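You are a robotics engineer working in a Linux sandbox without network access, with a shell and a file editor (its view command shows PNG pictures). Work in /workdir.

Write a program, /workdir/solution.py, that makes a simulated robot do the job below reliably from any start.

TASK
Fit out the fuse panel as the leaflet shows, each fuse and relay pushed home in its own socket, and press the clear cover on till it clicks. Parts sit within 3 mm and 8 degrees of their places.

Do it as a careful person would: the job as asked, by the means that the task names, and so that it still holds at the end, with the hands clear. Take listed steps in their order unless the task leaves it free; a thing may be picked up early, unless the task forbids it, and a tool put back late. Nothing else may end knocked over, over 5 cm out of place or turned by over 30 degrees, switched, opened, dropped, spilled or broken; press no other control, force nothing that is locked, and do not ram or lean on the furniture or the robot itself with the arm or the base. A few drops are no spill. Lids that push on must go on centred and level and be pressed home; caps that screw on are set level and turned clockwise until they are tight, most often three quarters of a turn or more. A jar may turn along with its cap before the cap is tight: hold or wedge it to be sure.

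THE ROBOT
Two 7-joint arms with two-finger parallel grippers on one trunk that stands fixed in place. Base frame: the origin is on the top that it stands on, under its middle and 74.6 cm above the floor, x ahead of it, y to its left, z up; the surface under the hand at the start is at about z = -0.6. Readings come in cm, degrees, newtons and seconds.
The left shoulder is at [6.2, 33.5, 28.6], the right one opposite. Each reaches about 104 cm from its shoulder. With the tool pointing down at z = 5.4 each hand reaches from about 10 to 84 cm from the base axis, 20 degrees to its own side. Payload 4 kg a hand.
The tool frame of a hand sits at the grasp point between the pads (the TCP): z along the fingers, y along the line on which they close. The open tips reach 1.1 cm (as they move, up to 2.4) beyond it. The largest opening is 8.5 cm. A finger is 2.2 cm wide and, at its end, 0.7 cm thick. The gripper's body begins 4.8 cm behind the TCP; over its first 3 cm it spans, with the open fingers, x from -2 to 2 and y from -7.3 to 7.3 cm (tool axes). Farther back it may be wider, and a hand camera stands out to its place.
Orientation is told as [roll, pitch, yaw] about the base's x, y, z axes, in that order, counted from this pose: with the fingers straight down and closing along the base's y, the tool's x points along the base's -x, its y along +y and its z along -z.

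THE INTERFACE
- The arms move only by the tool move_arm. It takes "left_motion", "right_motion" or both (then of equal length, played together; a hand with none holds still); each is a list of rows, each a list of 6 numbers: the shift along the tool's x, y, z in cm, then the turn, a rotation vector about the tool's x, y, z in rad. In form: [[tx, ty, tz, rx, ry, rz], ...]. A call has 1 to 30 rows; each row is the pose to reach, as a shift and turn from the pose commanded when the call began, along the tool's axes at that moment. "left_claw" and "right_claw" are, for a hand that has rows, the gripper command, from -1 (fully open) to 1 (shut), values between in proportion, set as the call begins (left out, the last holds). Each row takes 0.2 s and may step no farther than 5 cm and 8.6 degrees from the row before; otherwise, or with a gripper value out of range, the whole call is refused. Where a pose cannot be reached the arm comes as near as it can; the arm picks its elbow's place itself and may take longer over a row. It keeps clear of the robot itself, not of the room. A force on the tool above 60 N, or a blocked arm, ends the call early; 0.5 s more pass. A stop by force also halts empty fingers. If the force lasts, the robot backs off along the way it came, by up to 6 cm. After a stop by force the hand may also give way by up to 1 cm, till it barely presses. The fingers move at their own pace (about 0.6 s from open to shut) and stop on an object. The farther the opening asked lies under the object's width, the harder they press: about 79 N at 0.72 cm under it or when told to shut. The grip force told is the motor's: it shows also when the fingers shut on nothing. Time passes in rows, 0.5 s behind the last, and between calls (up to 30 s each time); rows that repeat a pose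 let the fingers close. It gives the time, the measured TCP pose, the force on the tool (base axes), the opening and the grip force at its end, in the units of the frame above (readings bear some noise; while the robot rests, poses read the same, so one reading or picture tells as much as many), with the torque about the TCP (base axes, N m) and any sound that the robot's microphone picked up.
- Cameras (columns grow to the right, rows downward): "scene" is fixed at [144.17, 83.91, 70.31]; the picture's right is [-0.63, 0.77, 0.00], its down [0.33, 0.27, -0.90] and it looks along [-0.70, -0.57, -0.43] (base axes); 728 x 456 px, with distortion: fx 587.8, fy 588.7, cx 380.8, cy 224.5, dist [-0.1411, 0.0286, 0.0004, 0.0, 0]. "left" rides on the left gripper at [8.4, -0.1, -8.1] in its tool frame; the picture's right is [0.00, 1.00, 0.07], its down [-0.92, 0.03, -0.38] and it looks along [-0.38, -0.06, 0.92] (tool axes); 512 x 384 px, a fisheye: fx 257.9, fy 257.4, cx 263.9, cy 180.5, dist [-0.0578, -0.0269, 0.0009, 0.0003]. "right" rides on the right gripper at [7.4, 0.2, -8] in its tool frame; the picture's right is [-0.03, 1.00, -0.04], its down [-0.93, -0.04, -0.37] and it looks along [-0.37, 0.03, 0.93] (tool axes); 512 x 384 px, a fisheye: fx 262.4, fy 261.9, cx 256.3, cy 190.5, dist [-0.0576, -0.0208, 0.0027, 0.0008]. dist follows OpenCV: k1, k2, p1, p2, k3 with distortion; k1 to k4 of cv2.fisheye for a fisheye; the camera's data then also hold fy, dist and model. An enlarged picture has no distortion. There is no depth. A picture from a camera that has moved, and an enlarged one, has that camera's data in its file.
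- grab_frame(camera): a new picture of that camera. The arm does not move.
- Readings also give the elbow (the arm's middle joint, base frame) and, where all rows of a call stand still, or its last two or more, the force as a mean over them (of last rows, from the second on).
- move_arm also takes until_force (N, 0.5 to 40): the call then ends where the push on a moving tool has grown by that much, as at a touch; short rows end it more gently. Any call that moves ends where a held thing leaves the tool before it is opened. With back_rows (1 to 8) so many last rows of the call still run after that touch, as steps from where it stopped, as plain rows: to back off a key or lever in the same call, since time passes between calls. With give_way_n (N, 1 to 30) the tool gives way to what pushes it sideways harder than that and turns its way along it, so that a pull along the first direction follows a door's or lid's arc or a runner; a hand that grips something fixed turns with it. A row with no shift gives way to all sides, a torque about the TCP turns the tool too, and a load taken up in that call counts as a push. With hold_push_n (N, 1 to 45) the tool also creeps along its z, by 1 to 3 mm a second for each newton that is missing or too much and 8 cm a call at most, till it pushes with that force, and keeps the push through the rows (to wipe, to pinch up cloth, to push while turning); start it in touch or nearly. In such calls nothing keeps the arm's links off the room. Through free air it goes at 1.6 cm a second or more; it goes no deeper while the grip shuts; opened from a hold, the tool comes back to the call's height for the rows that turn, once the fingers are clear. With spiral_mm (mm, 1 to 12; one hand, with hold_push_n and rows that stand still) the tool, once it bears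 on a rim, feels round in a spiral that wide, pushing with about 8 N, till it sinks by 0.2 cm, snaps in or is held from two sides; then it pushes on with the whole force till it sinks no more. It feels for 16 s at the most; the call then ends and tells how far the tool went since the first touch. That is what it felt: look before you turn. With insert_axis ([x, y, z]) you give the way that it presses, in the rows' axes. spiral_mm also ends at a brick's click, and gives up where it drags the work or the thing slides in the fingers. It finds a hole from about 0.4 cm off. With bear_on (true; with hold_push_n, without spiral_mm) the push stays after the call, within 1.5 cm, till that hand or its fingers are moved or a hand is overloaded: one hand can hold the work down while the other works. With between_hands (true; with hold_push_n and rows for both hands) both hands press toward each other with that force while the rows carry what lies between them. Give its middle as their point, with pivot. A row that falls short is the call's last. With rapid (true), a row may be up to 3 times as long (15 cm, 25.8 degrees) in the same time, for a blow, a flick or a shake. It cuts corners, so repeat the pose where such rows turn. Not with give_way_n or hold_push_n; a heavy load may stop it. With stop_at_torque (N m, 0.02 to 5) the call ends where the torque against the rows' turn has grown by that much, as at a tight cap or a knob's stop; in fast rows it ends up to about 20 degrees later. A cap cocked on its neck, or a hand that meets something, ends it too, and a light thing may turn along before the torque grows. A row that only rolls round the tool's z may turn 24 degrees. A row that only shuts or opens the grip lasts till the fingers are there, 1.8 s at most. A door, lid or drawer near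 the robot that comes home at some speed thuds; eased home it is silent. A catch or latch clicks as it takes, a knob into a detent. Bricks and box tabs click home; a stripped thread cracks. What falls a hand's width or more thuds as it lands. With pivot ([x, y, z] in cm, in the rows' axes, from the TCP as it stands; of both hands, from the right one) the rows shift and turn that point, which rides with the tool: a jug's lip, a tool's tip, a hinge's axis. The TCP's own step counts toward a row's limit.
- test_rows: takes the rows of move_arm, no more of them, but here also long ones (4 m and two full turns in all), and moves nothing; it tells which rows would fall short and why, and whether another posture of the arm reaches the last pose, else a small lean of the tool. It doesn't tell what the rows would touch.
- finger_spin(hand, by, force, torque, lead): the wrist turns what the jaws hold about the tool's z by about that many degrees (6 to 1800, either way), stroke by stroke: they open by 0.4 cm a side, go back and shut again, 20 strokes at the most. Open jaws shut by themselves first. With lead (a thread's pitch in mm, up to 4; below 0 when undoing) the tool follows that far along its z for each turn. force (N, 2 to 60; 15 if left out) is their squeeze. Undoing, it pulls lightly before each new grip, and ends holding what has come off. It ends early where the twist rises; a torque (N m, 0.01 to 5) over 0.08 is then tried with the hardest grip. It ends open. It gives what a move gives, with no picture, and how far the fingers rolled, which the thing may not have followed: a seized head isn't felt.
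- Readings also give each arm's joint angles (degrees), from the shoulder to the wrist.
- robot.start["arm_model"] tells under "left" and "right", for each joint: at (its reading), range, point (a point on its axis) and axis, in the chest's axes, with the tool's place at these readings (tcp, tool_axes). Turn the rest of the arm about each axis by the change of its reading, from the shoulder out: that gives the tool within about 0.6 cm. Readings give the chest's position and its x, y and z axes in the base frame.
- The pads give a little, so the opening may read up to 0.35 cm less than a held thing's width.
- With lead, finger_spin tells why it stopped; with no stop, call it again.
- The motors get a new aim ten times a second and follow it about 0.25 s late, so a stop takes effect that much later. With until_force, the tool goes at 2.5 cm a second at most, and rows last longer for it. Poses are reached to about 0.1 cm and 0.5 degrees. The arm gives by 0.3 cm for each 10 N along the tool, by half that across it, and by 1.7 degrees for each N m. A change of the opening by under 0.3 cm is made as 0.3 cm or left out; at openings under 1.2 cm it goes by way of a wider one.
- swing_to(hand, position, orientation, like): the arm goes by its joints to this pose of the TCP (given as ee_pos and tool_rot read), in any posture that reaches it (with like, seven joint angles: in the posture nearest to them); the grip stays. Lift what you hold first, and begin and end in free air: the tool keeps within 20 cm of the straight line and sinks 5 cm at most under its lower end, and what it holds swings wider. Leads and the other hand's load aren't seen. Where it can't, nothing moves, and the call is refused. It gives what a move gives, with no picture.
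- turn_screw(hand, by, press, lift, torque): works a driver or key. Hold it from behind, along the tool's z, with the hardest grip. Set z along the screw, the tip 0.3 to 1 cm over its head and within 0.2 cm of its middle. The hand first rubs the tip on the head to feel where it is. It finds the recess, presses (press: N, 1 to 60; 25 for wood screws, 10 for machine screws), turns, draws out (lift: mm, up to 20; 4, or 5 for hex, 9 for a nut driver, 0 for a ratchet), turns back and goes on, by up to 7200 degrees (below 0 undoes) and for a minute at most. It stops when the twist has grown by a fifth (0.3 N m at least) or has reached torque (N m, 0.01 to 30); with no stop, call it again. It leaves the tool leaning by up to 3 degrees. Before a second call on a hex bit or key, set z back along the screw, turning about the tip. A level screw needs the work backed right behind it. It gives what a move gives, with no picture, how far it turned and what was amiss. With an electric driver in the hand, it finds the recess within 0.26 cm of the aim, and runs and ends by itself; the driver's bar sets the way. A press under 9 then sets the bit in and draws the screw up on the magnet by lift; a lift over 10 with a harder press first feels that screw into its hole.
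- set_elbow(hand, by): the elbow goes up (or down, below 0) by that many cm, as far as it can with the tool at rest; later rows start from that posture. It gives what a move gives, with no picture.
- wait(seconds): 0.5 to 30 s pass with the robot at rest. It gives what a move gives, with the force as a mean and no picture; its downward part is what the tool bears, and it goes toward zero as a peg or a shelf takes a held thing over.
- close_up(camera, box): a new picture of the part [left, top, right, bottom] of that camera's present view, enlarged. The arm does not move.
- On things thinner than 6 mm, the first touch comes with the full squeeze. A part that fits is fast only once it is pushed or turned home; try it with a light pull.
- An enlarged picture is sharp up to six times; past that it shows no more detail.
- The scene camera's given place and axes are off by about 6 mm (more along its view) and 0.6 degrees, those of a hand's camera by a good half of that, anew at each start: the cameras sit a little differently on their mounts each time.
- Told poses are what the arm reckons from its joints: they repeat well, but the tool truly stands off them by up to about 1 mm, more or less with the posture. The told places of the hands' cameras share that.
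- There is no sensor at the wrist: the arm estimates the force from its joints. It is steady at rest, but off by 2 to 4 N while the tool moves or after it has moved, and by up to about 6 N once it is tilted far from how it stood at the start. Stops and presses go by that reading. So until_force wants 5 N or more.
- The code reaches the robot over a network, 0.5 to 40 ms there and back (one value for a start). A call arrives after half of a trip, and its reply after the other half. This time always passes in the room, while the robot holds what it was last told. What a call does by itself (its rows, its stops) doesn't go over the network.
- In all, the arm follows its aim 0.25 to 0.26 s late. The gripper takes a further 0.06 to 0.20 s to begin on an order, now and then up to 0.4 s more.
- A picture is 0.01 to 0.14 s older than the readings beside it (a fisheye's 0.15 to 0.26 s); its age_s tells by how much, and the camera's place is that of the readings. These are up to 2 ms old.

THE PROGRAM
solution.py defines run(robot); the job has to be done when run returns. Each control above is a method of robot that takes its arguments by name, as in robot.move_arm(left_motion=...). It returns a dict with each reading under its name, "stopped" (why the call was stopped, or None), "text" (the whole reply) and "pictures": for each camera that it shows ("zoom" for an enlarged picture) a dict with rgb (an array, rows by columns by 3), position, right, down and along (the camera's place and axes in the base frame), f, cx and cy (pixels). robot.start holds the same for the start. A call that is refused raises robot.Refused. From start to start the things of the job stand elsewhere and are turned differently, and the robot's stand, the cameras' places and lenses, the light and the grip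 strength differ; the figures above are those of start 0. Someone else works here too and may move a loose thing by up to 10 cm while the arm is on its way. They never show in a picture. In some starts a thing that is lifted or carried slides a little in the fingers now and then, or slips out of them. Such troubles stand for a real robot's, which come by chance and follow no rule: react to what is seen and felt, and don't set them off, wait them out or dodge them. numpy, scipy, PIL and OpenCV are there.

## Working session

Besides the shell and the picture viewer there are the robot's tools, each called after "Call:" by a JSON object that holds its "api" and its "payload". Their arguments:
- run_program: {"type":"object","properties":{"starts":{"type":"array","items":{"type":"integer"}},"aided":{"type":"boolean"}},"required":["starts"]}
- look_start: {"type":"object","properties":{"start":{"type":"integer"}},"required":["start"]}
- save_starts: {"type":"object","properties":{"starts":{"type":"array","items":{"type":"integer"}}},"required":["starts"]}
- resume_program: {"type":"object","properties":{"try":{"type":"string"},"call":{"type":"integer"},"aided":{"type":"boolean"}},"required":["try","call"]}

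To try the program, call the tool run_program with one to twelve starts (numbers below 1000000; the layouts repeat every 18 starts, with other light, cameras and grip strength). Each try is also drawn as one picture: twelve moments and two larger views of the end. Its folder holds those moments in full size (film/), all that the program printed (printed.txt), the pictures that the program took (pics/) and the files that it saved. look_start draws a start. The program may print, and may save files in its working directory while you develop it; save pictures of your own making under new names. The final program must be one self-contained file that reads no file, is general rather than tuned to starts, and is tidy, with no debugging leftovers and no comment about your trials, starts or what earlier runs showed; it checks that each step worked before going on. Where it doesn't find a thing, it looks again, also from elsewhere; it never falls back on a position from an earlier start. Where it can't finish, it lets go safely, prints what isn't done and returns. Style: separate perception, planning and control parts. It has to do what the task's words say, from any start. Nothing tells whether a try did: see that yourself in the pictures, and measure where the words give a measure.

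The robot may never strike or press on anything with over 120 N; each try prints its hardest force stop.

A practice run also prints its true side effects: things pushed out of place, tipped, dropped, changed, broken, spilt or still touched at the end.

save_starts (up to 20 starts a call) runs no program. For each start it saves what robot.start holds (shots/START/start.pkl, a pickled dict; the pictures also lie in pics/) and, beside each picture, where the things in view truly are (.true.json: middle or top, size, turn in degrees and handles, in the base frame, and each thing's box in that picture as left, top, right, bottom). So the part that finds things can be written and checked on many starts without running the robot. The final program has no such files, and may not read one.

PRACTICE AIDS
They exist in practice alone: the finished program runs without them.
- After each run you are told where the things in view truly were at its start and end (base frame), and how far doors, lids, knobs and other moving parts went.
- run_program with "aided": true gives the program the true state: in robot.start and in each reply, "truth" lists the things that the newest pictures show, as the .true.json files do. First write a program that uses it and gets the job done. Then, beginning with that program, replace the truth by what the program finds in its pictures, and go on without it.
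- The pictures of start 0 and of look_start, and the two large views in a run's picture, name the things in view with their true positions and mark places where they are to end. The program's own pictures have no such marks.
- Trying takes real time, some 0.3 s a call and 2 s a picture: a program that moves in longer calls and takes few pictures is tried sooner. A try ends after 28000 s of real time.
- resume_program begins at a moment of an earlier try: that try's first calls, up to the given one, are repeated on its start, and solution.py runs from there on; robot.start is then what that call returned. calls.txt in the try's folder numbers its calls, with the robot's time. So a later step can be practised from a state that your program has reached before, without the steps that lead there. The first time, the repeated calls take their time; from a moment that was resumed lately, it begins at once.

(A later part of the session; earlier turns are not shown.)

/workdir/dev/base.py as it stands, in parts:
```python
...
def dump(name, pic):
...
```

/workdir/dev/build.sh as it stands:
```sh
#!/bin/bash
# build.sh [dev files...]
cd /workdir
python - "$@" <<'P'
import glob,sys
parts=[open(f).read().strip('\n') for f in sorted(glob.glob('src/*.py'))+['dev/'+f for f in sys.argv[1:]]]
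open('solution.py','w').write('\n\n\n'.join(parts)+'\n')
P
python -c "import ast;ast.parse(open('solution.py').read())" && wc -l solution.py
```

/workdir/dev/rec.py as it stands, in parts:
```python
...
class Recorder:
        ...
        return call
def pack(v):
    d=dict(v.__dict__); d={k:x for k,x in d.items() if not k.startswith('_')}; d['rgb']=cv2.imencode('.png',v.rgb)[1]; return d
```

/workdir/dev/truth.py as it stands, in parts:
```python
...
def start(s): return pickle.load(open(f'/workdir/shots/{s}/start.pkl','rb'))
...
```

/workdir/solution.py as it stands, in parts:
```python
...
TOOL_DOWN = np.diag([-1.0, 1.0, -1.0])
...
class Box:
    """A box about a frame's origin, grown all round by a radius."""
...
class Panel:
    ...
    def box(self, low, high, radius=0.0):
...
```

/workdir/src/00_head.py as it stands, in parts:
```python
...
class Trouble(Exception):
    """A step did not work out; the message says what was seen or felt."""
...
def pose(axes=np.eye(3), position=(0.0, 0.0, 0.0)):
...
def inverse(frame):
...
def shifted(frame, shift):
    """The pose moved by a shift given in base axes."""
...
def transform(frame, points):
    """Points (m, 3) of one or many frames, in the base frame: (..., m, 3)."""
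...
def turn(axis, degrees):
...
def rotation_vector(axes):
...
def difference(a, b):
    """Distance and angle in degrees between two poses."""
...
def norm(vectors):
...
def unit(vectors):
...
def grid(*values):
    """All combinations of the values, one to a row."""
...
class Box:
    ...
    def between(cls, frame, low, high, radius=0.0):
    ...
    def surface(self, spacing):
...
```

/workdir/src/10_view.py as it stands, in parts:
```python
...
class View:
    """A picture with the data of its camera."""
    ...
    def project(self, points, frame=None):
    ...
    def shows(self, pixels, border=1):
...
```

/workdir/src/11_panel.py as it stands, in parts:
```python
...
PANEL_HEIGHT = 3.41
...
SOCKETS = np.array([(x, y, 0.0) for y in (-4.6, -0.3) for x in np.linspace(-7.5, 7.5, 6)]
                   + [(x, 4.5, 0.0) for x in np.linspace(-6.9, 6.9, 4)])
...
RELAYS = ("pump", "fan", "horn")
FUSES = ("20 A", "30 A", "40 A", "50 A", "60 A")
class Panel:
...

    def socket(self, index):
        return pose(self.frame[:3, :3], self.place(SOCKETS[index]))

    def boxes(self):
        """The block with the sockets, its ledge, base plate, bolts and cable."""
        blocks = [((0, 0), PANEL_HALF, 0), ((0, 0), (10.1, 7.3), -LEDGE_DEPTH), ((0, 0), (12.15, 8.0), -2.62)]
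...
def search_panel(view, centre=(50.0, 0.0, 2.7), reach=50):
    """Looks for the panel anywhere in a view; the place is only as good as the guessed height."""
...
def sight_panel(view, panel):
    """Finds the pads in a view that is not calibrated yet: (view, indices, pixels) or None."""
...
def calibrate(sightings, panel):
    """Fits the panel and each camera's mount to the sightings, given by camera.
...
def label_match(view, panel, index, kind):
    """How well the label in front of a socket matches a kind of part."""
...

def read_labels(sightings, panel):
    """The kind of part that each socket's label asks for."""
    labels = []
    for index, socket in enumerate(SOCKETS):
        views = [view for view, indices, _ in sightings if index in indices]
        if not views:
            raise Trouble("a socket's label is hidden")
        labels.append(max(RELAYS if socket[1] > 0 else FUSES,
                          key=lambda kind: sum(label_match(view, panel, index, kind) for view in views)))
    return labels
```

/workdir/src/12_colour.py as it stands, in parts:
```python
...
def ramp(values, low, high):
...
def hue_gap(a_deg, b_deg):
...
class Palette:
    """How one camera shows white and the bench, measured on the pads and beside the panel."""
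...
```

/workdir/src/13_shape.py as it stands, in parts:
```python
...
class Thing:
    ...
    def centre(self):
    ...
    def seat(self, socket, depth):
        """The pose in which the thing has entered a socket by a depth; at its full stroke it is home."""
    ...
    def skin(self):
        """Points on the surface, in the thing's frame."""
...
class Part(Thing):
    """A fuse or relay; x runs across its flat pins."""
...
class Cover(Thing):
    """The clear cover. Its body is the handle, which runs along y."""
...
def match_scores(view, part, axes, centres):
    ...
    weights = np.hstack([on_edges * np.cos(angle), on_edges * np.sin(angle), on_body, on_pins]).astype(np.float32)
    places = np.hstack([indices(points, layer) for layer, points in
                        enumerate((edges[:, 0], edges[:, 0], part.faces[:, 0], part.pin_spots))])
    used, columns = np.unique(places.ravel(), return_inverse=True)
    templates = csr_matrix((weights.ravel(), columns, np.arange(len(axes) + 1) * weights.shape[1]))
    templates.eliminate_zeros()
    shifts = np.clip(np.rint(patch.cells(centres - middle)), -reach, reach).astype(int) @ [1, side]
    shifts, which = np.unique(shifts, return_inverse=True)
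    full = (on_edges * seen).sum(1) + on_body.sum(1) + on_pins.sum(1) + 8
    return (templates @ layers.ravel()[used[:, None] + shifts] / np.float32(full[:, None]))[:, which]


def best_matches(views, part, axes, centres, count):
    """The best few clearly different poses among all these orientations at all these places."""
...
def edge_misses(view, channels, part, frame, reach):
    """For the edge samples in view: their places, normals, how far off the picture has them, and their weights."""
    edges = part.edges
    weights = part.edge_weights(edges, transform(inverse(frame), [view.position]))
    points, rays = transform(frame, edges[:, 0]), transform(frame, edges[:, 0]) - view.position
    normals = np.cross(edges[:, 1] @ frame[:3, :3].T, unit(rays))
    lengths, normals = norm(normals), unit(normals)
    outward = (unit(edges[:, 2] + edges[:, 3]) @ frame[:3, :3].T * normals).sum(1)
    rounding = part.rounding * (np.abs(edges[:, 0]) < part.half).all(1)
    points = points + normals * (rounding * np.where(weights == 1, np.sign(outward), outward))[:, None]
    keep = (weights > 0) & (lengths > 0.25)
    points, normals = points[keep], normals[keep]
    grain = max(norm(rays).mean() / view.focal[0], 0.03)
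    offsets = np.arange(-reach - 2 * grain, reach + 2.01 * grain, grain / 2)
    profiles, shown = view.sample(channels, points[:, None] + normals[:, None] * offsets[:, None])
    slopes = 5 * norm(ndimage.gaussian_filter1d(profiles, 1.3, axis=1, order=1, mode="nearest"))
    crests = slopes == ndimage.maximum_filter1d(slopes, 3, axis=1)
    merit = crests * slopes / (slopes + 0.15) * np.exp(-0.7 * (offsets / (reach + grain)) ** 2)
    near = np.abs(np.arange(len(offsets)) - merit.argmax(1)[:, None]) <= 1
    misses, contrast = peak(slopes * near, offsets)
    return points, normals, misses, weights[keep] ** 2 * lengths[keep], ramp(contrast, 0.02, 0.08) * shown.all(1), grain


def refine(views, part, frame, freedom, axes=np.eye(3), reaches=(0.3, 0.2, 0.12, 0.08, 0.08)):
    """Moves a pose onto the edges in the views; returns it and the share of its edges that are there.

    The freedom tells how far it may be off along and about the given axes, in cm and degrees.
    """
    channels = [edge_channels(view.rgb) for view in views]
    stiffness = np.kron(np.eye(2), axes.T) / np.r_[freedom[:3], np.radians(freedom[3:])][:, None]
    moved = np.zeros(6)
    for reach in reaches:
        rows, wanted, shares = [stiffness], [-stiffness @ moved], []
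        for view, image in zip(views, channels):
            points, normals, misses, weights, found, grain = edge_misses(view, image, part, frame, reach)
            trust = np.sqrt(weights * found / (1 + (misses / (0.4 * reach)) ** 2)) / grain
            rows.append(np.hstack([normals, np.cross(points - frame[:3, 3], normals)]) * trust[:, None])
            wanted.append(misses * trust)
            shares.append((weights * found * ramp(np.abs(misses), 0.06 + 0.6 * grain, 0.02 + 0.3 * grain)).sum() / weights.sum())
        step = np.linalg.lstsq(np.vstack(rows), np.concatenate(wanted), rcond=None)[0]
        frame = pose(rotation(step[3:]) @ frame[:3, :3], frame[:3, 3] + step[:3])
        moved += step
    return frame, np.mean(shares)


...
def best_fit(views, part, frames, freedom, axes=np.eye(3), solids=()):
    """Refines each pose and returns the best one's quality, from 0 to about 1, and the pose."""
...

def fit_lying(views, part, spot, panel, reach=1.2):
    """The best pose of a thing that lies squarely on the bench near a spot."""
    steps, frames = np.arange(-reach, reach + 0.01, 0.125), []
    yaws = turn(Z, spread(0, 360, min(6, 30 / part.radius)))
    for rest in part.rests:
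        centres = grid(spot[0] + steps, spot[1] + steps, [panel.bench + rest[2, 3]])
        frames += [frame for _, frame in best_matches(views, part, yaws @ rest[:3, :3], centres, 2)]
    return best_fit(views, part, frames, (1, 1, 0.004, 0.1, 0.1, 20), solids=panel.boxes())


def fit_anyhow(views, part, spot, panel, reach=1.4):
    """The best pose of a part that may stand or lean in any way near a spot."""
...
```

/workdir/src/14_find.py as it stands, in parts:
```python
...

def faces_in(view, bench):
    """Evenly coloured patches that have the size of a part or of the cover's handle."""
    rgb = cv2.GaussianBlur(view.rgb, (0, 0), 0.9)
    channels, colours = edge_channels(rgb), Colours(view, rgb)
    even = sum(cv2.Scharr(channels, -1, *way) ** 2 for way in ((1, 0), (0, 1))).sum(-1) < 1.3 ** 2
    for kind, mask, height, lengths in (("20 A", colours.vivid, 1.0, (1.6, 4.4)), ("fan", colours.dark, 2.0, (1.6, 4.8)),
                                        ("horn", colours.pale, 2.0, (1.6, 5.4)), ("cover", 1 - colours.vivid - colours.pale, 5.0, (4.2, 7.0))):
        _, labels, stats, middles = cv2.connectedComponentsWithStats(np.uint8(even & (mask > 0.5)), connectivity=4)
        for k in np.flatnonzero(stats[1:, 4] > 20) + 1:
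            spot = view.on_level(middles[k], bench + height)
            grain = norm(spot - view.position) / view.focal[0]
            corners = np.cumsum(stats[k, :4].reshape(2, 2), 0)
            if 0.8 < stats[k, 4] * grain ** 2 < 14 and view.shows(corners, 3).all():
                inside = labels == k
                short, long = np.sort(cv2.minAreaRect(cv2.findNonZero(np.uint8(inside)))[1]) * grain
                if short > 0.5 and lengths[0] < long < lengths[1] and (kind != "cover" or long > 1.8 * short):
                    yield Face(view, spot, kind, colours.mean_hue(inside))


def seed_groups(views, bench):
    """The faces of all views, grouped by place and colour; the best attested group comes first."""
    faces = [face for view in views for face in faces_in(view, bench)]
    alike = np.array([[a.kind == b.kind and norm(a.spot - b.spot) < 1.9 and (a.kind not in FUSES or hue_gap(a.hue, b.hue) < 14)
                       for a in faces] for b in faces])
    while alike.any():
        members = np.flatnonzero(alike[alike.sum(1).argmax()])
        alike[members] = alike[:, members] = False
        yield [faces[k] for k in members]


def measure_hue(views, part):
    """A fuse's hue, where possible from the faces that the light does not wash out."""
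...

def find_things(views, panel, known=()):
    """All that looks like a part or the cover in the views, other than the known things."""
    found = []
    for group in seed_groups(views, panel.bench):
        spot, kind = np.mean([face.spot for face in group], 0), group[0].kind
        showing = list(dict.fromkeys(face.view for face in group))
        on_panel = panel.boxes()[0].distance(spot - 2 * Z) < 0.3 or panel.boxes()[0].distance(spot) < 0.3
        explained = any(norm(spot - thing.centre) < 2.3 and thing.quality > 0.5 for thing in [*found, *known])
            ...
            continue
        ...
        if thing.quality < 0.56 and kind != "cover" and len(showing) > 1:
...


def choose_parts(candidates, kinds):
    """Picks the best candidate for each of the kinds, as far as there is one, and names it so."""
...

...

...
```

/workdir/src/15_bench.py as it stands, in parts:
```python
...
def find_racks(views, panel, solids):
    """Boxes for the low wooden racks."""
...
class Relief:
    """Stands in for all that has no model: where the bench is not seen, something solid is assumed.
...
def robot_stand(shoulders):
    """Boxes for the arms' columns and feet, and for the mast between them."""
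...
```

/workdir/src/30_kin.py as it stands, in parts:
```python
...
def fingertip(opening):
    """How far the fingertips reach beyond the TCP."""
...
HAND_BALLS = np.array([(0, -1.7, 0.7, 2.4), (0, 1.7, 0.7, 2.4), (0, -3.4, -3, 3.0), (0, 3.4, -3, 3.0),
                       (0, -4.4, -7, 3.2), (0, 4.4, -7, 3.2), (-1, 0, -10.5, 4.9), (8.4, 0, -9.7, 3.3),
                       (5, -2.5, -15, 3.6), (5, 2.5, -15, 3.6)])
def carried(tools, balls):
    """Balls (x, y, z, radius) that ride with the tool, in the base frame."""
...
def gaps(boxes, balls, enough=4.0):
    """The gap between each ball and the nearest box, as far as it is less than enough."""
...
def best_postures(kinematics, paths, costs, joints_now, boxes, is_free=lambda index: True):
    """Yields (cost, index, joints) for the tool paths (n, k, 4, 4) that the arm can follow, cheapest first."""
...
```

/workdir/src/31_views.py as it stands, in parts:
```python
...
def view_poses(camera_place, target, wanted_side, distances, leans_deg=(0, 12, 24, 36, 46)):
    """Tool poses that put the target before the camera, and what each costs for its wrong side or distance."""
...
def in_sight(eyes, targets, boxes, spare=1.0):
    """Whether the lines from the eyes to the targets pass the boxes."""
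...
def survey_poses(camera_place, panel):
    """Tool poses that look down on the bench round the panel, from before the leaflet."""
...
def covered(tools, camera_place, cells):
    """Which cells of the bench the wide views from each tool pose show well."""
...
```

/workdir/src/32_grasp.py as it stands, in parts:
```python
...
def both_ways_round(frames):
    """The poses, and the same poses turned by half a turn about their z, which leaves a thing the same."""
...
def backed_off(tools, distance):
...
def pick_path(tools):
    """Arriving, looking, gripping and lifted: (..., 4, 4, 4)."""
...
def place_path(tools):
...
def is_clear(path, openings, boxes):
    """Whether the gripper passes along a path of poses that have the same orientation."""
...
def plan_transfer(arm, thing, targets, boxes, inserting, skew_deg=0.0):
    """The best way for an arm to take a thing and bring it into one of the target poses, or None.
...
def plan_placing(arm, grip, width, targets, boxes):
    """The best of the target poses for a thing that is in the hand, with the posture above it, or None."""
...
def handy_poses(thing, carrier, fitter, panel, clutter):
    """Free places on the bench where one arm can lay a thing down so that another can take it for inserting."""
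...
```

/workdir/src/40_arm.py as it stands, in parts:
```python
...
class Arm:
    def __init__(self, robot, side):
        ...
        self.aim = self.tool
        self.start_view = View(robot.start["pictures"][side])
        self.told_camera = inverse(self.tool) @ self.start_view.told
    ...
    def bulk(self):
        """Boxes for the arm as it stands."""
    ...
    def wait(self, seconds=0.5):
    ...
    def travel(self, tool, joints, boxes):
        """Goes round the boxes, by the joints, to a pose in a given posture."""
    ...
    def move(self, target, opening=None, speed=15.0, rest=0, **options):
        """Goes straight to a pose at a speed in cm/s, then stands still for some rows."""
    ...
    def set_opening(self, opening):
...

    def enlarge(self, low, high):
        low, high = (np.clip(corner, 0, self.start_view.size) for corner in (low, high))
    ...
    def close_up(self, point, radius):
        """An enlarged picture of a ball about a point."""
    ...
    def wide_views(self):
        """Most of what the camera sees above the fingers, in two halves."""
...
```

```bash
cd /workdir; python - <<'E'
s=open('src/13_shape.py').read()
s=s.replace('''def fit_lying(views, part, spot, panel, reach=1.2):
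    """The best pose of a thing that lies squarely on the bench near a spot."""''','''def fit_lying(views, part, spot, level, panel, reach=1.2):
    """The best pose of a thing that lies squarely at a level near a spot."""''').replace("[panel.bench + rest[2, 3]]","[level + rest[2, 3]]")
s=s.replace("    full = (on_edges * seen).sum(1) + on_body.sum(1) + on_pins.sum(1) + 8\n","    full = (np.hstack([on_edges * seen, 0 * seen, on_body, on_pins]) * patch.shown.ravel()[places % side ** 2]).sum(1) + 8\n")
s=s.replace("weights[keep] ** 2 * lengths[keep], ramp(contrast, 0.02, 0.08) * shown.all(1), grain","weights[keep] ** 2 * lengths[keep] * shown.all(1), ramp(contrast, 0.02, 0.08), grain")
s=s.replace("0.02 + 0.3 * grain)).sum() / weights.sum())","0.02 + 0.3 * grain)).sum() / max(weights.sum(), 20))")
s+='''

def fit_in_hand(views, part, tool, grip):
    """The pose of a held thing, which may have slid or turned between the pads."""
    frame = tool @ inverse(grip)
    axes = turn(tool[:3, 1], np.arange(-40, 41, 12 / part.radius)) @ frame[:3, :3]
    steps = np.arange(-1.2, 1.21, 0.15)
    centres = frame[:3, 3] + grid(steps, [-0.12, 0, 0.12], steps) @ tool[:3, :3].T
    as_taken = best_fit(views, part, [frame], (0.03, 0.03, 0.03, 0.3, 0.6, 0.3), tool[:3, :3])
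    slid = best_fit(views, part, [frame] + [frame for _, frame in best_matches(views, part, axes, centres, 2)],
                    (0.5, 0.05, 0.5, 0.5, 10, 0.5), tool[:3, :3])
    return slid if slid[0] > as_taken[0] + 0.04 else as_taken


def fit_in_socket(views, part, socket):
    """The pose of a thing that stands in a socket, however deep."""
    centres = np.array([part.seat(socket, depth)[:3, 3] for depth in np.arange(-0.2, part.stroke + 0.1, 0.1)])
    (_, frame), = best_matches(views, part, socket[None, :3, :3], centres, 1)
    return best_fit(views, part, [frame], (0.05, 0.05, 0.3, 2, 2, 1), socket[:3, :3])
'''
open('src/13_shape.py','w').write(s)
s=open('src/14_find.py').read()
a=s.index('def find_things'); b=s.index('def choose_parts')
s=s[:a]+'''def may_be(thing, kind):
    """Whether a face or a thing has about the colour of a kind."""
    if thing.kind in FUSES and kind in FUSES:
        return hue_gap(thing.hue, HUES_DEG[kind]) < 40
    return thing.kind == kind or {thing.kind, kind} == {"pump", "horn"}


def find_things(views, kinds, level, panel, known):
    """All that lies at about a level and looks like one of the kinds, other than the known things."""
    found = []
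    for group in seed_groups(views, level):
        face, spot = group[0], np.mean([face.spot for face in group], 0)
        showing = list(dict.fromkeys(face.view for face in group))
        buried = panel.boxes()[0].distance(np.r_[spot[:2], level + 1]) < 0.3
        explained = any(norm(spot - thing.centre) < 2.3 and thing.quality > 0.5 and may_be(face, thing.kind)
                        for thing in [*found, *known])
        attested = len(showing) >= 0.3 * sum(view.shows(view.project(spot), 25) for view in views)
        kind = next((kind for kind in kinds if may_be(face, kind)), None)
        if buried or explained or not attested or not kind:
            continue
        thing = Cover(panel.scale) if kind == "cover" else Part(kind, panel.scale, face.hue)
        thing.quality, thing.frame = fit_lying(showing[:3], thing, spot, level, panel)
        if thing.quality < 0.6 and kind != "cover" and len(showing) > 1:
            quality, frame = fit_anyhow(showing[:3], thing, spot + 0.4 * Z, panel)
            if quality > thing.quality:
                thing.quality, thing.frame = quality, frame
        if thing.quality > 0.4:
            thing.hue = measure_hue(showing, thing)
            found.append(thing)
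    return found


'''+s[b:]
s=s.replace("faces_in(view, bench)","faces_in(view, level)").replace("bench + height","level + height").replace("seed_groups(views, bench)","seed_groups(views, level)")
s+='''

def horn_evidence(views, relay, panel, labels, panel_views):
    return 0.0
'''
open('src/14_find.py','w').write(s)
s=open('src/11_panel.py').read()
s=s[:s.index('def read_labels')]+'''def label_views(views, panel, index):
    corners = panel.place(SOCKETS[index] + grid([-1.4, 1.4], [-2.6, -1.5], [0]))
    return [view for view in views if view.shows(view.project(corners)).all()]


def read_labels(views, panel):
    """The kind of part that each socket's label asks for."""
    labels = []
    for index, socket in enumerate(SOCKETS):
        showing = label_views(views, panel, index)
        if not showing:
            raise Trouble("a socket's label is hidden")
        labels.append(max(RELAYS if socket[1] > 0 else FUSES,
                          key=lambda kind: sum(label_match(view, panel, index, kind) for view in showing)))
    return labels
'''
s=s.replace('''    def socket(self, index):
''','''    def socket(self, index):
        """The frame of a socket; the index after the last one is the cover's place."""
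        if index == len(SOCKETS):
            return self.frame @ pose(turn(Z, 90))
''')
open('src/11_panel.py','w').write(s)
E
cat > src/41_workplace.py <<'E'
# ======================================================================================
# Control: moving about the workplace and looking at it
# ======================================================================================

class Workplace:
    """What is known of the bench, and the moves by which the robot gets to know it. One arm works at a time."""

    def __init__(self, robot):
        self.start_views = [View(picture) for picture in robot.start["pictures"].values()]
        self.arms = [Arm(robot, side) for side in ("left", "right")]
        self.arm = None
        self.stand = robot_stand([arm.kinematics.shoulder for arm in self.arms])
        self.fixtures = [Box.between(np.eye(4), (-60, -150, -20), (160, 150, 25))]      # until the bench is surveyed
        self.floor = []
        self.panel, self.labels, self.panel_views, self.sightings = None, [], [], {}
        self.loose, self.placed = [], {}

    def clutter(self, arm, without=None):
        things = [thing for thing in (*self.loose, *self.placed.values()) if thing is not without]
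        return (self.stand + self.fixtures + [box for thing in things for box in thing.boxes(thing.frame)]
                + [box for other in self.arms if other is not arm for box in other.bulk()])

    def obstacles(self, arm, without=None):
        return self.clutter(arm, without) + self.floor

    def go_to_any(self, arm, tools, costs):
        """Goes to the cheapest of the poses that can be reached, if any."""
        boxes = self.obstacles(arm)
        free = gaps(boxes, carried(tools, arm.hand_balls)).min(1) > 2.0
        tools, costs = tools[free], costs[free]
        for _, k, joints in itertools.islice(best_postures(arm.kinematics, tools[:, None], costs, arm.joints, boxes), 4):
            try:
                arm.travel(tools[k], joints[0], boxes)
                return True
            except Trouble as trouble:
                print(f"Trying another way: {trouble}")
        return False

    def park(self, arm):
        spots = np.array([(22, 60, 42), (35, 55, 45)]) * [1, np.sign(arm.kinematics.shoulder[1]), 1]
        tools = pose(turn(Z, np.arange(0, 360, 30)) @ TOOL_DOWN, spots[:, None]).reshape(-1, 4, 4)
        self.go_to_any(arm, tools, np.repeat([0.0, 10.0], 12))

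    def use(self, arm):
        """Makes an arm the working one; its camera is calibrated the first time."""
        if arm is not self.arm:
            self.park(next(other for other in self.arms if other is not arm))
            self.arm = arm
        if arm.camera.palette is None:
            self._sight_panel()
            self._calibrate()

    def look_from(self, side, target, distances, spare=4.0):
        """Brings the camera before a target, as nearly from the given side as it can."""
        arm = self.arm
        tools, costs = view_poses(arm.camera_place, target, unit(side), distances)
        eyes = transform(tools, [arm.camera_place])[:, 0]
        clear = in_sight(eyes, target, self.stand, spare)
        if self.floor:
            clear &= in_sight(eyes, target + Z, self.fixtures, 0.0)
        arrived = self.go_to_any(arm, tools[clear], costs[clear])
        arm.wait()
        return arrived

    # ---- the panel

    def find_panel(self):
        score, self.panel = max((search_panel(view) for view in self.start_views), key=lambda found: found[0])
        for arm, spot in itertools.product(self.arms, ((50, 20, 0), (30, 0, 0), (60, 45, 0))):
            if score < 0.6:
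                self.arm = arm
                if self.look_from(Z, np.multiply(spot, [1, np.sign(arm.kinematics.shoulder[1]), 1]), (60, 52)):
                    score, self.panel = search_panel(arm.whole_view())
                self.park(arm)
        if score < 0.6:
            raise Trouble("the fuse panel is nowhere to be seen")
        # The first arm is the one that stands nearer, and rather before the leaflet than behind it.
        self.arms.sort(key=lambda arm: norm(arm.kinematics.shoulder - self.panel.centre) + 0.3 * arm.kinematics.shoulder @ self.panel.frame[:3, 1])
        self.arm = None
        self.use(self.arms[0])

    def _sight_panel(self):
        outward = unit((self.panel.centre - self.arm.kinematics.shoulder) * [1, 1, 0])
        sightings = self.sightings.setdefault(self.arm.camera, [])
        for azimuth_deg in (180, 90, 0, -90, -135, 135, 45, -45):
            if len(sightings) < 4 and self.look_from(Z + 0.7 * turn(Z, azimuth_deg) @ outward, self.panel.centre, (38, 44, 50, 56), 8):
                self._add_sighting()
        if len(sightings) < 3:
            raise Trouble("the panel's pads could not be made out")

    def _add_sighting(self):
        sighting = sight_panel(self.arm.close_up(self.panel.centre, 12.5), self.panel)
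        if sighting:
            self.sightings[self.arm.camera].append(sighting)

    def _calibrate(self):
        self.panel, mounts = calibrate(self.sightings, self.panel)
        for camera, mount in mounts.items():
            camera.mount = mount
            camera.palette = Palette([view for view, _, _ in self.sightings[camera]], self.panel)

    def read_panel(self):
        if not self.look_from(Z, self.panel.centre, (36, 42, 50), 8):
            raise Trouble("the panel's labels could not be looked at")
        self.panel_views = [self.arm.close_up(spot, 6.0) for spot in self.panel.place(grid((-4.5, 4.5), (-4.5, 0.0), [0]))]
        self.labels = read_labels(self.panel_views, self.panel) + ["cover"]

    # ---- the loose things

    def survey(self, viewpoints):
        """Wide views of the bench round the panel, each from where most that is new can be seen."""
        arm, views = self.arm, []
        cells = self.panel.place(grid(range(-48, 49, 4), range(-32, 37, 4), [-PANEL_HEIGHT]))
        tools, times_seen = survey_poses(arm.camera_place, self.panel), np.zeros(len(cells))
        for _ in range(viewpoints):
            gain = covered(tools, arm.camera_place, cells) @ 0.45 ** times_seen
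            if self.go_to_any(arm, tools, 25 * (1 - gain / gain.max())):
                arm.wait()
                views += arm.wide_views()
                eye = views[-1].position
                times_seen += covered(arm.tool, arm.camera_place, cells) & in_sight(eye, cells, self.stand + arm.bulk()[:2])
                tools = tools[norm(transform(tools, [arm.camera_place])[:, 0] - eye) > 10]
                if not self.floor and covered(arm.tool, arm.camera_place, self.panel.centre[None])[0]:
                    self._add_sighting()
        return views

    def take_stock(self):
        """Finds the panel, what its labels ask for, the parts, the cover and all that is in the way."""
        self.find_panel()
        views = self.survey(7)
        self._calibrate()
        self.read_panel()
        panel = self.panel
        candidates = find_things(views, self.labels, panel.bench, panel, [])
        self.floor = [Box.between(np.eye(4), (-200, -200, -20), (200, 200, panel.bench + 0.05))]
        self.loose = choose_parts(candidates, self.labels)
        self._map_fixtures(views, [thing for thing in self.loose if thing.quality > 0.6 or thing.kind == "cover"])
        self._confirm(candidates, self.labels, [])
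        self._map_fixtures(views, self.loose)

    def _map_fixtures(self, views, things):
        solids = self.stand + self.panel.boxes() + [box for thing in things for box in thing.boxes(thing.frame)]
        racks = find_racks(views, self.panel, solids)
        self.fixtures = self.panel.boxes() + racks + [Relief(views, self.panel, solids + racks)]

    def lies_squarely(self, thing):
        return any(abs(thing.centre[2] - self.panel.bench - rest[2, 3]) < 0.05 and abs(thing.frame[2, :3] @ rest[2, :3]) > 0.9995
                   for rest in thing.rests)

    def _is_plain(self, thing):
        """Whether the wide views leave no doubt about what a thing is and how it lies."""
        alone = min(box.distance(thing.centre) for box in self.clutter(self.arm, thing)) > 3.0
        return thing.quality > 0.6 and alone and self.lies_squarely(thing) and thing.kind not in ("pump", "horn")

    def _confirm(self, candidates, kinds, others):
        """Chooses among the candidates, looking closely at each chosen one that is in doubt."""
        inspected = []
        while True:
            chosen = choose_parts(candidates, kinds)
            self.loose = others + chosen
            doubtful = [thing for thing in chosen if thing not in inspected and not self._is_plain(thing)]
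            if not doubtful:
                return chosen
            inspected.append(min(doubtful, key=lambda thing: norm(thing.centre - self.arm.tool[:3, 3])))
            self.inspect(inspected[-1])

    def inspect(self, thing):
        """Looks at a thing from several sides, the first of them its top's, and finds its pose anew."""
        is_cover, views = thing.kind == "cover", []
        first = unit(thing.frame[:3, 2] * [1, 1, 0] + 0.01 * (thing.centre - self.panel.centre) * [1, 1, 0])
        for azimuth_deg in (0, 100, -100):
            if self.look_from(Z + 0.8 * turn(Z, azimuth_deg) @ first, thing.centre, (34, 42, 50) if is_cover else (24, 32, 42, 52), 1.5):
                views.append(self.arm.close_up(thing.centre, thing.radius + 1.5))
                fit = fit_lying(views, thing, thing.centre, self.panel.bench, self.panel)
                if len(views) == 2 and fit[0] > (0.5 if is_cover else 0.7):
                    break
        if views:
            if not is_cover:
                leaning_fit = fit_anyhow(views, thing, thing.centre, self.panel)
                fit = leaning_fit if leaning_fit[0] > fit[0] + 0.05 else fit
            thing.quality, thing.frame = fit
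            thing.hue = measure_hue(views, thing)
            if thing.kind in ("pump", "horn"):
                thing.horn_evidence = horn_evidence(views, thing, self.panel, self.labels, self.panel_views)
        return views

    def search(self, kind, spot):
        """Looks for a missing thing, first round the spot where it last was, then all over the bench."""
        views = []
        for stage in ("near", "near", "all") if spot is not None else ("all",):
            if stage == "all":
                views = self.survey(9)
            else:
                for side in (Y, -Y) if views else (X, -X):
                    if self.look_from(Z + 0.35 * self.panel.frame[:3, :3] @ side, np.r_[spot[:2], self.panel.bench], (42, 50)):
                        views += self.arm.wide_views()
            others, known = list(self.loose), [*self.loose, *self.placed.values()]
            candidates = [thing for level in (self.panel.bench, self.panel.centre[2])
                          for thing in find_things(views, [kind], level, self.panel, known)]
            if any(thing.quality > 0.52 for thing in self._confirm(candidates, [kind], others)):
                return
            self.loose = others
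        raise Trouble("it is nowhere to be seen")
E
cat > src/42_skills.py <<'E'
# ======================================================================================
# Control: taking, laying down, inserting and pushing home
# ======================================================================================

ENTRY_SHARE = 0.45      # of its stroke, a thing goes in under a light push
LIGHT_PUSH, FIRM_PUSH = 9, 42


class Fitter:
    def __init__(self, place):
        self.place = place
        self.held, self.grip, self.width = None, None, None
        self.last_seen = {}

    @property
    def arm(self):
        return self.place.arm

    def _views_of(self, thing, centre):
        return self.arm.wide_views() if thing.kind == "cover" else [self.arm.close_up(centre, thing.radius + 0.8)]

    def _lose(self, thing, spot):
        self.last_seen[thing.kind] = spot
        if thing in self.place.loose:
            self.place.loose.remove(thing)

    # ---- choosing what to do

    def plan(self, thing, socket):
        """A transfer straight into the socket or, failing that, to a handier place; and which of both it is."""
        place = self.place
        seats = both_ways_round(thing.seat(socket, ENTRY_SHARE * thing.stroke))
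        for skews_deg, arm in itertools.product(([0], [15, -15, 28, -28]), place.arms):
            boxes = place.obstacles(arm, thing)
            plan = plan_transfer(arm, thing, seats, boxes, True)
            if plan:
                return plan, True
            handy = handy_poses(thing, arm, place.arms[0], place.panel, place.clutter(place.arms[0], thing))
            for skew_deg in skews_deg:
                plan = plan_transfer(arm, thing, handy, boxes, False, skew_deg)
                if plan:
                    return plan, False
        raise Trouble("the fingers cannot get at it")

    # ---- taking and holding

    def _look_again(self, thing):
        """Checks from close by that the thing still lies where the plan has it, and sharpens its pose."""
        place, before = self.place, thing.frame
        views = self._views_of(thing, thing.centre)
        if place.lies_squarely(thing):
            quality, frame = fit_lying(views, thing, thing.centre, place.panel.bench, place.panel)
        else:
            quality, frame = best_fit(views, thing, [before], (0.3, 0.3, 0.01, 0.3, 0.3, 2))
        note("look", thing, quality, frame, views)
        if quality < 0.4:
            self._lose(thing, thing.centre)
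            raise Trouble("it is no longer where it was seen")
        thing.frame = min(both_ways_round(frame), key=lambda way: difference(way, before)[1])
        distance, degrees = difference(thing.frame, before)
        if distance > 0.5 or degrees > 7:
            raise Trouble("it lies a little differently")

    def take(self, plan):
        place, arm, thing = self.place, plan.arm, plan.thing
        high, hover, _, _ = pick_path(thing.frame @ plan.skew @ plan.grip)
        arm.travel(high, plan.joints, place.obstacles(arm))
        arm.move(hover, plan.opening, rest=3)
        self._look_again(thing)
        _, _, tool, lifted = pick_path(thing.frame @ plan.skew @ plan.grip)
        arm.move(backed_off(tool, 3.5))
        arm.move(tool, until_force=9)
        if difference(arm.tool, tool)[0] > 0.3:
            thing.quality = 0.0
            raise Trouble("the fingers were stopped on the way to it")
        arm.set_opening(0.0)
        if not -0.45 < arm.opening - plan.width < 0.2:
            arm.set_opening(plan.opening)
            thing.quality = 0.0
            raise Trouble("the fingers did not close on it")
        place.loose.remove(thing)
        self.held, self.width = thing, plan.width
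        self.grip = plan.grip @ pose(position=(inverse(tool) @ arm.tool)[:3, 3] * [1, 0, 1])
        points = transform(inverse(self.grip), np.vstack([box.surface(3.0) for box in thing.boxes(np.eye(4))]))
        arm.load_balls = np.c_[points, np.full(len(points), 0.5)]
        arm.move(lifted, speed=10, rest=2)
        self._check_grip()

    def _check_hold(self):
        if self.arm.opening < self.width - 0.55:
            raise Trouble("it has slipped out of the fingers")

    def _check_grip(self):
        """Sees how the thing sits in the fingers; tells by how much it has shifted."""
        self._check_hold()
        thing, before = self.held, self.arm.tool @ inverse(self.grip)
        views = self._views_of(thing, before[:3, 3])
        quality, thing.frame = fit_in_hand(views, thing, self.arm.tool, self.grip)
        note("hand", thing, quality, thing.frame, views, before, self.arm.tool)
        if quality < 0.3:
            raise Trouble("it cannot be made out in the fingers")
        self.grip = inverse(thing.frame) @ self.arm.tool
        return norm(transform(thing.frame, thing.skin()) - transform(before, thing.skin())).max()

    def _carry(self, targets):
        """Brings the held thing over the best of the target poses, and returns that."""
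        boxes = self.place.obstacles(self.arm)
        placing = plan_placing(self.arm, self.grip, self.width, targets, boxes)
        if placing is None:
            raise Trouble("it sits awkwardly in the fingers")
        target, joints = placing
        self.arm.travel(place_path(target @ self.grip)[0], joints, boxes)
        return target

    def _let_go(self, gap):
        arm, thing = self.arm, self.held
        self.held, arm.load_balls = None, HAND_BALLS[:0]
        arm.set_opening(self.width + gap)
        arm.move(shifted(arm.aim, LIFT * Z), speed=10)
        return thing

    def lay_down(self, targets):
        target = self._carry(targets)
        self.arm.move(shifted(target, 1.5 * Z) @ self.grip)
        self.arm.move(shifted(target, 0.03 * Z) @ self.grip, until_force=7)
        self._check_hold()
        self.held.frame = target
        self.place.loose.append(self.held)
        self._let_go(1.3)

    # ---- fitting

    def _push(self, force, spiral_mm):
        self.arm.move(self.arm.aim, rest=2, hold_push_n=force, spiral_mm=spiral_mm, insert_axis=(-self.arm.aim[2, :3]).tolist())

    def insert(self, index, targets):
        """Stands the held thing in its socket with a light push, and lets go of it."""
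        arm, thing, socket = self.arm, self.held, self.place.panel.socket(index)
        target = self._carry(targets)
        socket = pose(target[:3, :3], socket[:3, 3])
        for aside in (0, 0.25, -0.25):
            for _ in range(2):
                arm.move(thing.seat(socket, -1.2) @ self.grip, rest=2)
                if self._check_grip() < 0.3:
                    break
                if not is_clear(place_path(shifted(target, 0.4 * Z) @ self.grip), [self.width], self.place.obstacles(arm)):
                    raise Trouble("it has slid in the fingers")
            arm.move(thing.seat(socket @ pose(position=aside * X), -0.2) @ self.grip, speed=4)
            self._push(LIGHT_PUSH, 4)
            self._check_hold()
            tip = transform(inverse(socket) @ arm.tool @ inverse(self.grip), [thing.tip * Z])[0]
            note("tip", thing, tip, arm)
            if tip[2] < -0.25 and norm(tip[:2]) < 0.6:
                thing.frame = thing.seat(socket, min(-tip[2], thing.stroke))
                self.place.placed[index] = thing
                self._let_go(RELEASE_GAP)
                return
        raise Trouble("it did not find its socket")

    def push_home(self, index):
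        """Takes a thing that stands in its socket squarely from above, and pushes till it snaps in."""
        place, arm = self.place, self.arm
        thing, socket = place.placed[index], place.panel.socket(index)
        width = 2 * thing.half[0]
        reach = min(2 * thing.half[2] - 0.55, 1.6)
        grips = both_ways_round(pose(turn(Z, 90) @ TOOL_DOWN, (thing.half[2] - reach + fingertip(width)) * Z))
        paths = place_path(thing.frame @ grips)
        boxes = place.obstacles(arm)
        _, way, joints = next(best_postures(arm.kinematics, paths, np.zeros(2), arm.joints, boxes), (None, None, None))
        if way is None:
            raise Trouble("its socket is out of reach")
        arm.travel(paths[way, 0], joints[0], boxes)
        arm.move(shifted(paths[way, 1], 7 * Z), width + 0.9, rest=3)
        views = self._views_of(thing, thing.centre)
        quality, frame = fit_in_socket(views, thing, socket)
        note("socket", thing, quality, frame, views)
        if quality < 0.35:
            self._lose(place.placed.pop(index), thing.centre)
            raise Trouble("it does not stand in its socket")
        arm.move(shifted(paths[way, 1], 2 * Z))
        arm.move(paths[way, 1], until_force=9)
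        arm.set_opening(0.0)
        gripped = abs(arm.opening - width + 0.12) < 0.35
        if gripped:
            self._push(FIRM_PUSH, 2)
        snapped = "snap" in arm.heard or "click" in arm.heard
        note("home", thing, (arm.tool[2, 3] - (thing.seat(socket, thing.stroke) @ grips[0])[2, 3]), arm)
        arm.set_opening(width + 0.9)
        arm.move(shifted(arm.aim, LIFT * Z))
        if not gripped:
            self._lose(place.placed.pop(index), thing.centre)
            raise Trouble("it does not stand in its socket")
        if not snapped:
            raise Trouble("it did not snap in")
        thing.frame = thing.seat(socket, thing.stroke)

    def recover(self):
        """Leaves the hand empty and in free air."""
        place, arm, thing = self.place, self.arm, self.held
        if gaps(place.obstacles(arm), carried(arm.tool, arm.hand_balls)).min() < 3.0:
            arm.move(shifted(arm.tool, 6 * Z), speed=6)
        if thing is None:
            return
        arm.wait()
        for _ in range(2):
            try:
                self._check_hold()
                return self.lay_down(handy_poses(thing, arm, place.arms[0], place.panel, place.clutter(arm)))
            except Trouble as trouble:
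                print(f"Laying it down: {trouble}")
        self._lose(thing, (arm.tool @ inverse(self.grip))[:3, 3])
        if arm.opening > self.width - 0.55:
            arm.move(shifted(arm.aim, -30 * Z), until_force=7)
        self._let_go(1.3)

    def advance(self, index):
        """Takes the next step for a socket; tells whether its thing is home."""
        place = self.place
        kind, socket = place.labels[index], place.panel.socket(index)
        if index in place.placed:
            place.use(place.arms[0])
            self.push_home(index)
            return True
        if not any(thing.kind == kind for thing in place.loose) or kind in self.last_seen:
            place.search(kind, self.last_seen.pop(kind, None))
        thing = next(thing for thing in place.loose if thing.kind == kind)
        if thing.quality == 0.0:
            place.inspect(thing)
            if thing.quality < 0.45:
                self._lose(thing, thing.centre)
                raise Trouble("it is no longer where it was seen")
        plan, inserting = self.plan(thing, socket)
        place.use(plan.arm)
        self.take(plan)
        if inserting:
            self.insert(index, plan.targets)
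        else:
            self.lay_down(plan.targets)
            place.loose.insert(0, place.loose.pop())
        return False

    def fit(self, index):
        for _ in range(14):
            try:
                if self.advance(index):
                    return True
            except Trouble as trouble:
                print(f"{self.place.labels[index]}: {trouble}")
                self.recover()
        return False
E
cat > src/50_job.py <<'E'
# ======================================================================================
# The job
# ======================================================================================

LEAFLET_ORDER = (*RELAYS, *FUSES, "cover")


def run(robot):
    place = Workplace(robot)
    fitter = Fitter(place)
    try:
        place.take_stock()
    except Trouble as trouble:
        print(f"Nothing is fitted: {trouble}.")
        return
    to_do = sorted(range(len(place.labels)), key=lambda index: LEAFLET_ORDER.index(place.labels[index]))
    try:
        for index in list(to_do):
            if (place.labels[index] != "cover" or to_do == [index]) and fitter.fit(index):
                to_do.remove(index)
    except Trouble as trouble:
        print(f"Stopping: {trouble}.")
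    place.park(place.arm)
    if to_do:
        print("Not fitted:", ", ".join(place.labels[index] for index in to_do))
    else:
        print("All relays and fuses are home, and the cover is on.")
E
python - <<'E'
s=open('/workdir/src/40_arm.py').read().replace('''    def enlarge(''','''    def whole_view(self):
        return View(self.robot.grab_frame(camera=self.side)["pictures"][self.side], self.camera)

    def enlarge(''');open('/workdir/src/40_arm.py','w').write(s)
E
cat > dev/dbg.py <<'E'
_run=run; _G={}
def _log(*a):
    r=_G['r']; r.log.write('## '+' '.join(str(x) for x in a)+'\n'); r.log.flush()
def _true(thing,F):
    T=_G['r'].truth
    if not T or thing.kind=='cover': return ''
    c=transform(F,[[0,0,-thing.stroke/2]])[0]; t=min(T,key=lambda t:norm(c-t['centre']))
    return f"vs {t['name'].split()[0]} d{(c-t['centre']).round(2)} tilt {np.degrees(np.arccos(np.clip(F[2,2],-1,1))):.0f}/{t['tilt']}"
def _keep(tag,**d):
    d['views']=[pack(v) for v in d['views']]; p=_G['p'].panel; d['panel']=(p.centre,p.yaw,p.scale); d['truth']=_G['r'].truth
    if 'thing' in d: d['thing']=(d['thing'].kind,d['thing'].hue,d['thing'].frame)
    pickle.dump(d,open(f"v{_G['r'].n:04d}_{tag}.pkl",'wb'))
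def note(tag,thing,*a):
    if tag in('look','hand','socket'):
        q,F,views=a[:3]; ref=a[3] if tag=='hand' else thing.frame; F=min(both_ways_round(F),key=lambda w:difference(w,ref)[1]); D=inverse(ref)@F
        _log(tag,thing.kind,f'q{q:.2f} dtip{(transform(D,[thing.tip*Z])[0]-thing.tip*Z).round(2)} rot{np.degrees(rotation_vector(D[:3,:3])).round(1)}',_true(thing,F))
        _keep(tag,thing=thing,views=views,F=F,ref=ref,tool=_G['p'].arm.tool)
    else: _log(tag,thing.kind,np.round(a[0],2),a[1].heard)
def _wrap(cls,name,after):
    f=getattr(cls,name)
    def g(self,*a,**k):
        r=f(self,*a,**k); after(self,r,*a); return r
    setattr(cls,name,g)
_wrap(Workplace,'__init__',lambda s,r,*a:_G.update(p=s))
_wrap(Workplace,'inspect',lambda s,r,t:(_log('inspect',t.kind,f'q{t.quality:.2f}',len(r),t.centre.round(1),_true(t,t.frame),round(getattr(t,'horn_evidence',0),2)),_keep('inspect',thing=t,views=r,F=t.frame)))
_wrap(Workplace,'survey',lambda s,r,n:_keep('survey',views=r))
_wrap(Workplace,'read_panel',lambda s,r:(_keep('panel',views=s.panel_views),_log('labels',' '.join(s.labels).replace(' A',''),s.panel.centre.round(2),round(s.panel.scale,3),round(s.panel.bench,2))))
_wrap(Fitter,'plan',lambda s,r,t,k:_log('plan',t.kind,t.centre.round(1),r[0].arm.side,'insert' if r[1] else 'relocate','xyz'[abs(r[0].grip[:3,1]).argmax()],f'tilt {np.degrees(np.arccos(min(1,-(t.frame@r[0].grip)[2,2]))):.0f} cost {r[0].cost:.0f}'))
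_print=print
def print(*a): _log('PRINT',*a); _print(_G['r'].n,*a)
def run(robot):
    import time; np.set_printoptions(suppress=True)
    _G['r']=r=Recorder(robot); _run(r); print(f'sim {r.time:.0f} cpu {time.process_time():.0f}')
E
python - <<'E'
s=open('/workdir/dev/rec.py').read()
s=s[:s.index('def pack')]+'''def pack(v):
    d=dict(v.__dict__); d['rgb']=cv2.imencode('.jpg',v.rgb,[cv2.IMWRITE_JPEG_QUALITY,97,cv2.IMWRITE_JPEG_SAMPLING_FACTOR,cv2.IMWRITE_JPEG_SAMPLING_FACTOR_444])[1]; d['camera']=(v.camera.mount,dict(v.camera.palette.__dict__)); return d
'''
open('/workdir/dev/rec.py','w').write(s)
E
dev/build.sh rec.py dbg.py
```

```text
2011 solution.py
```

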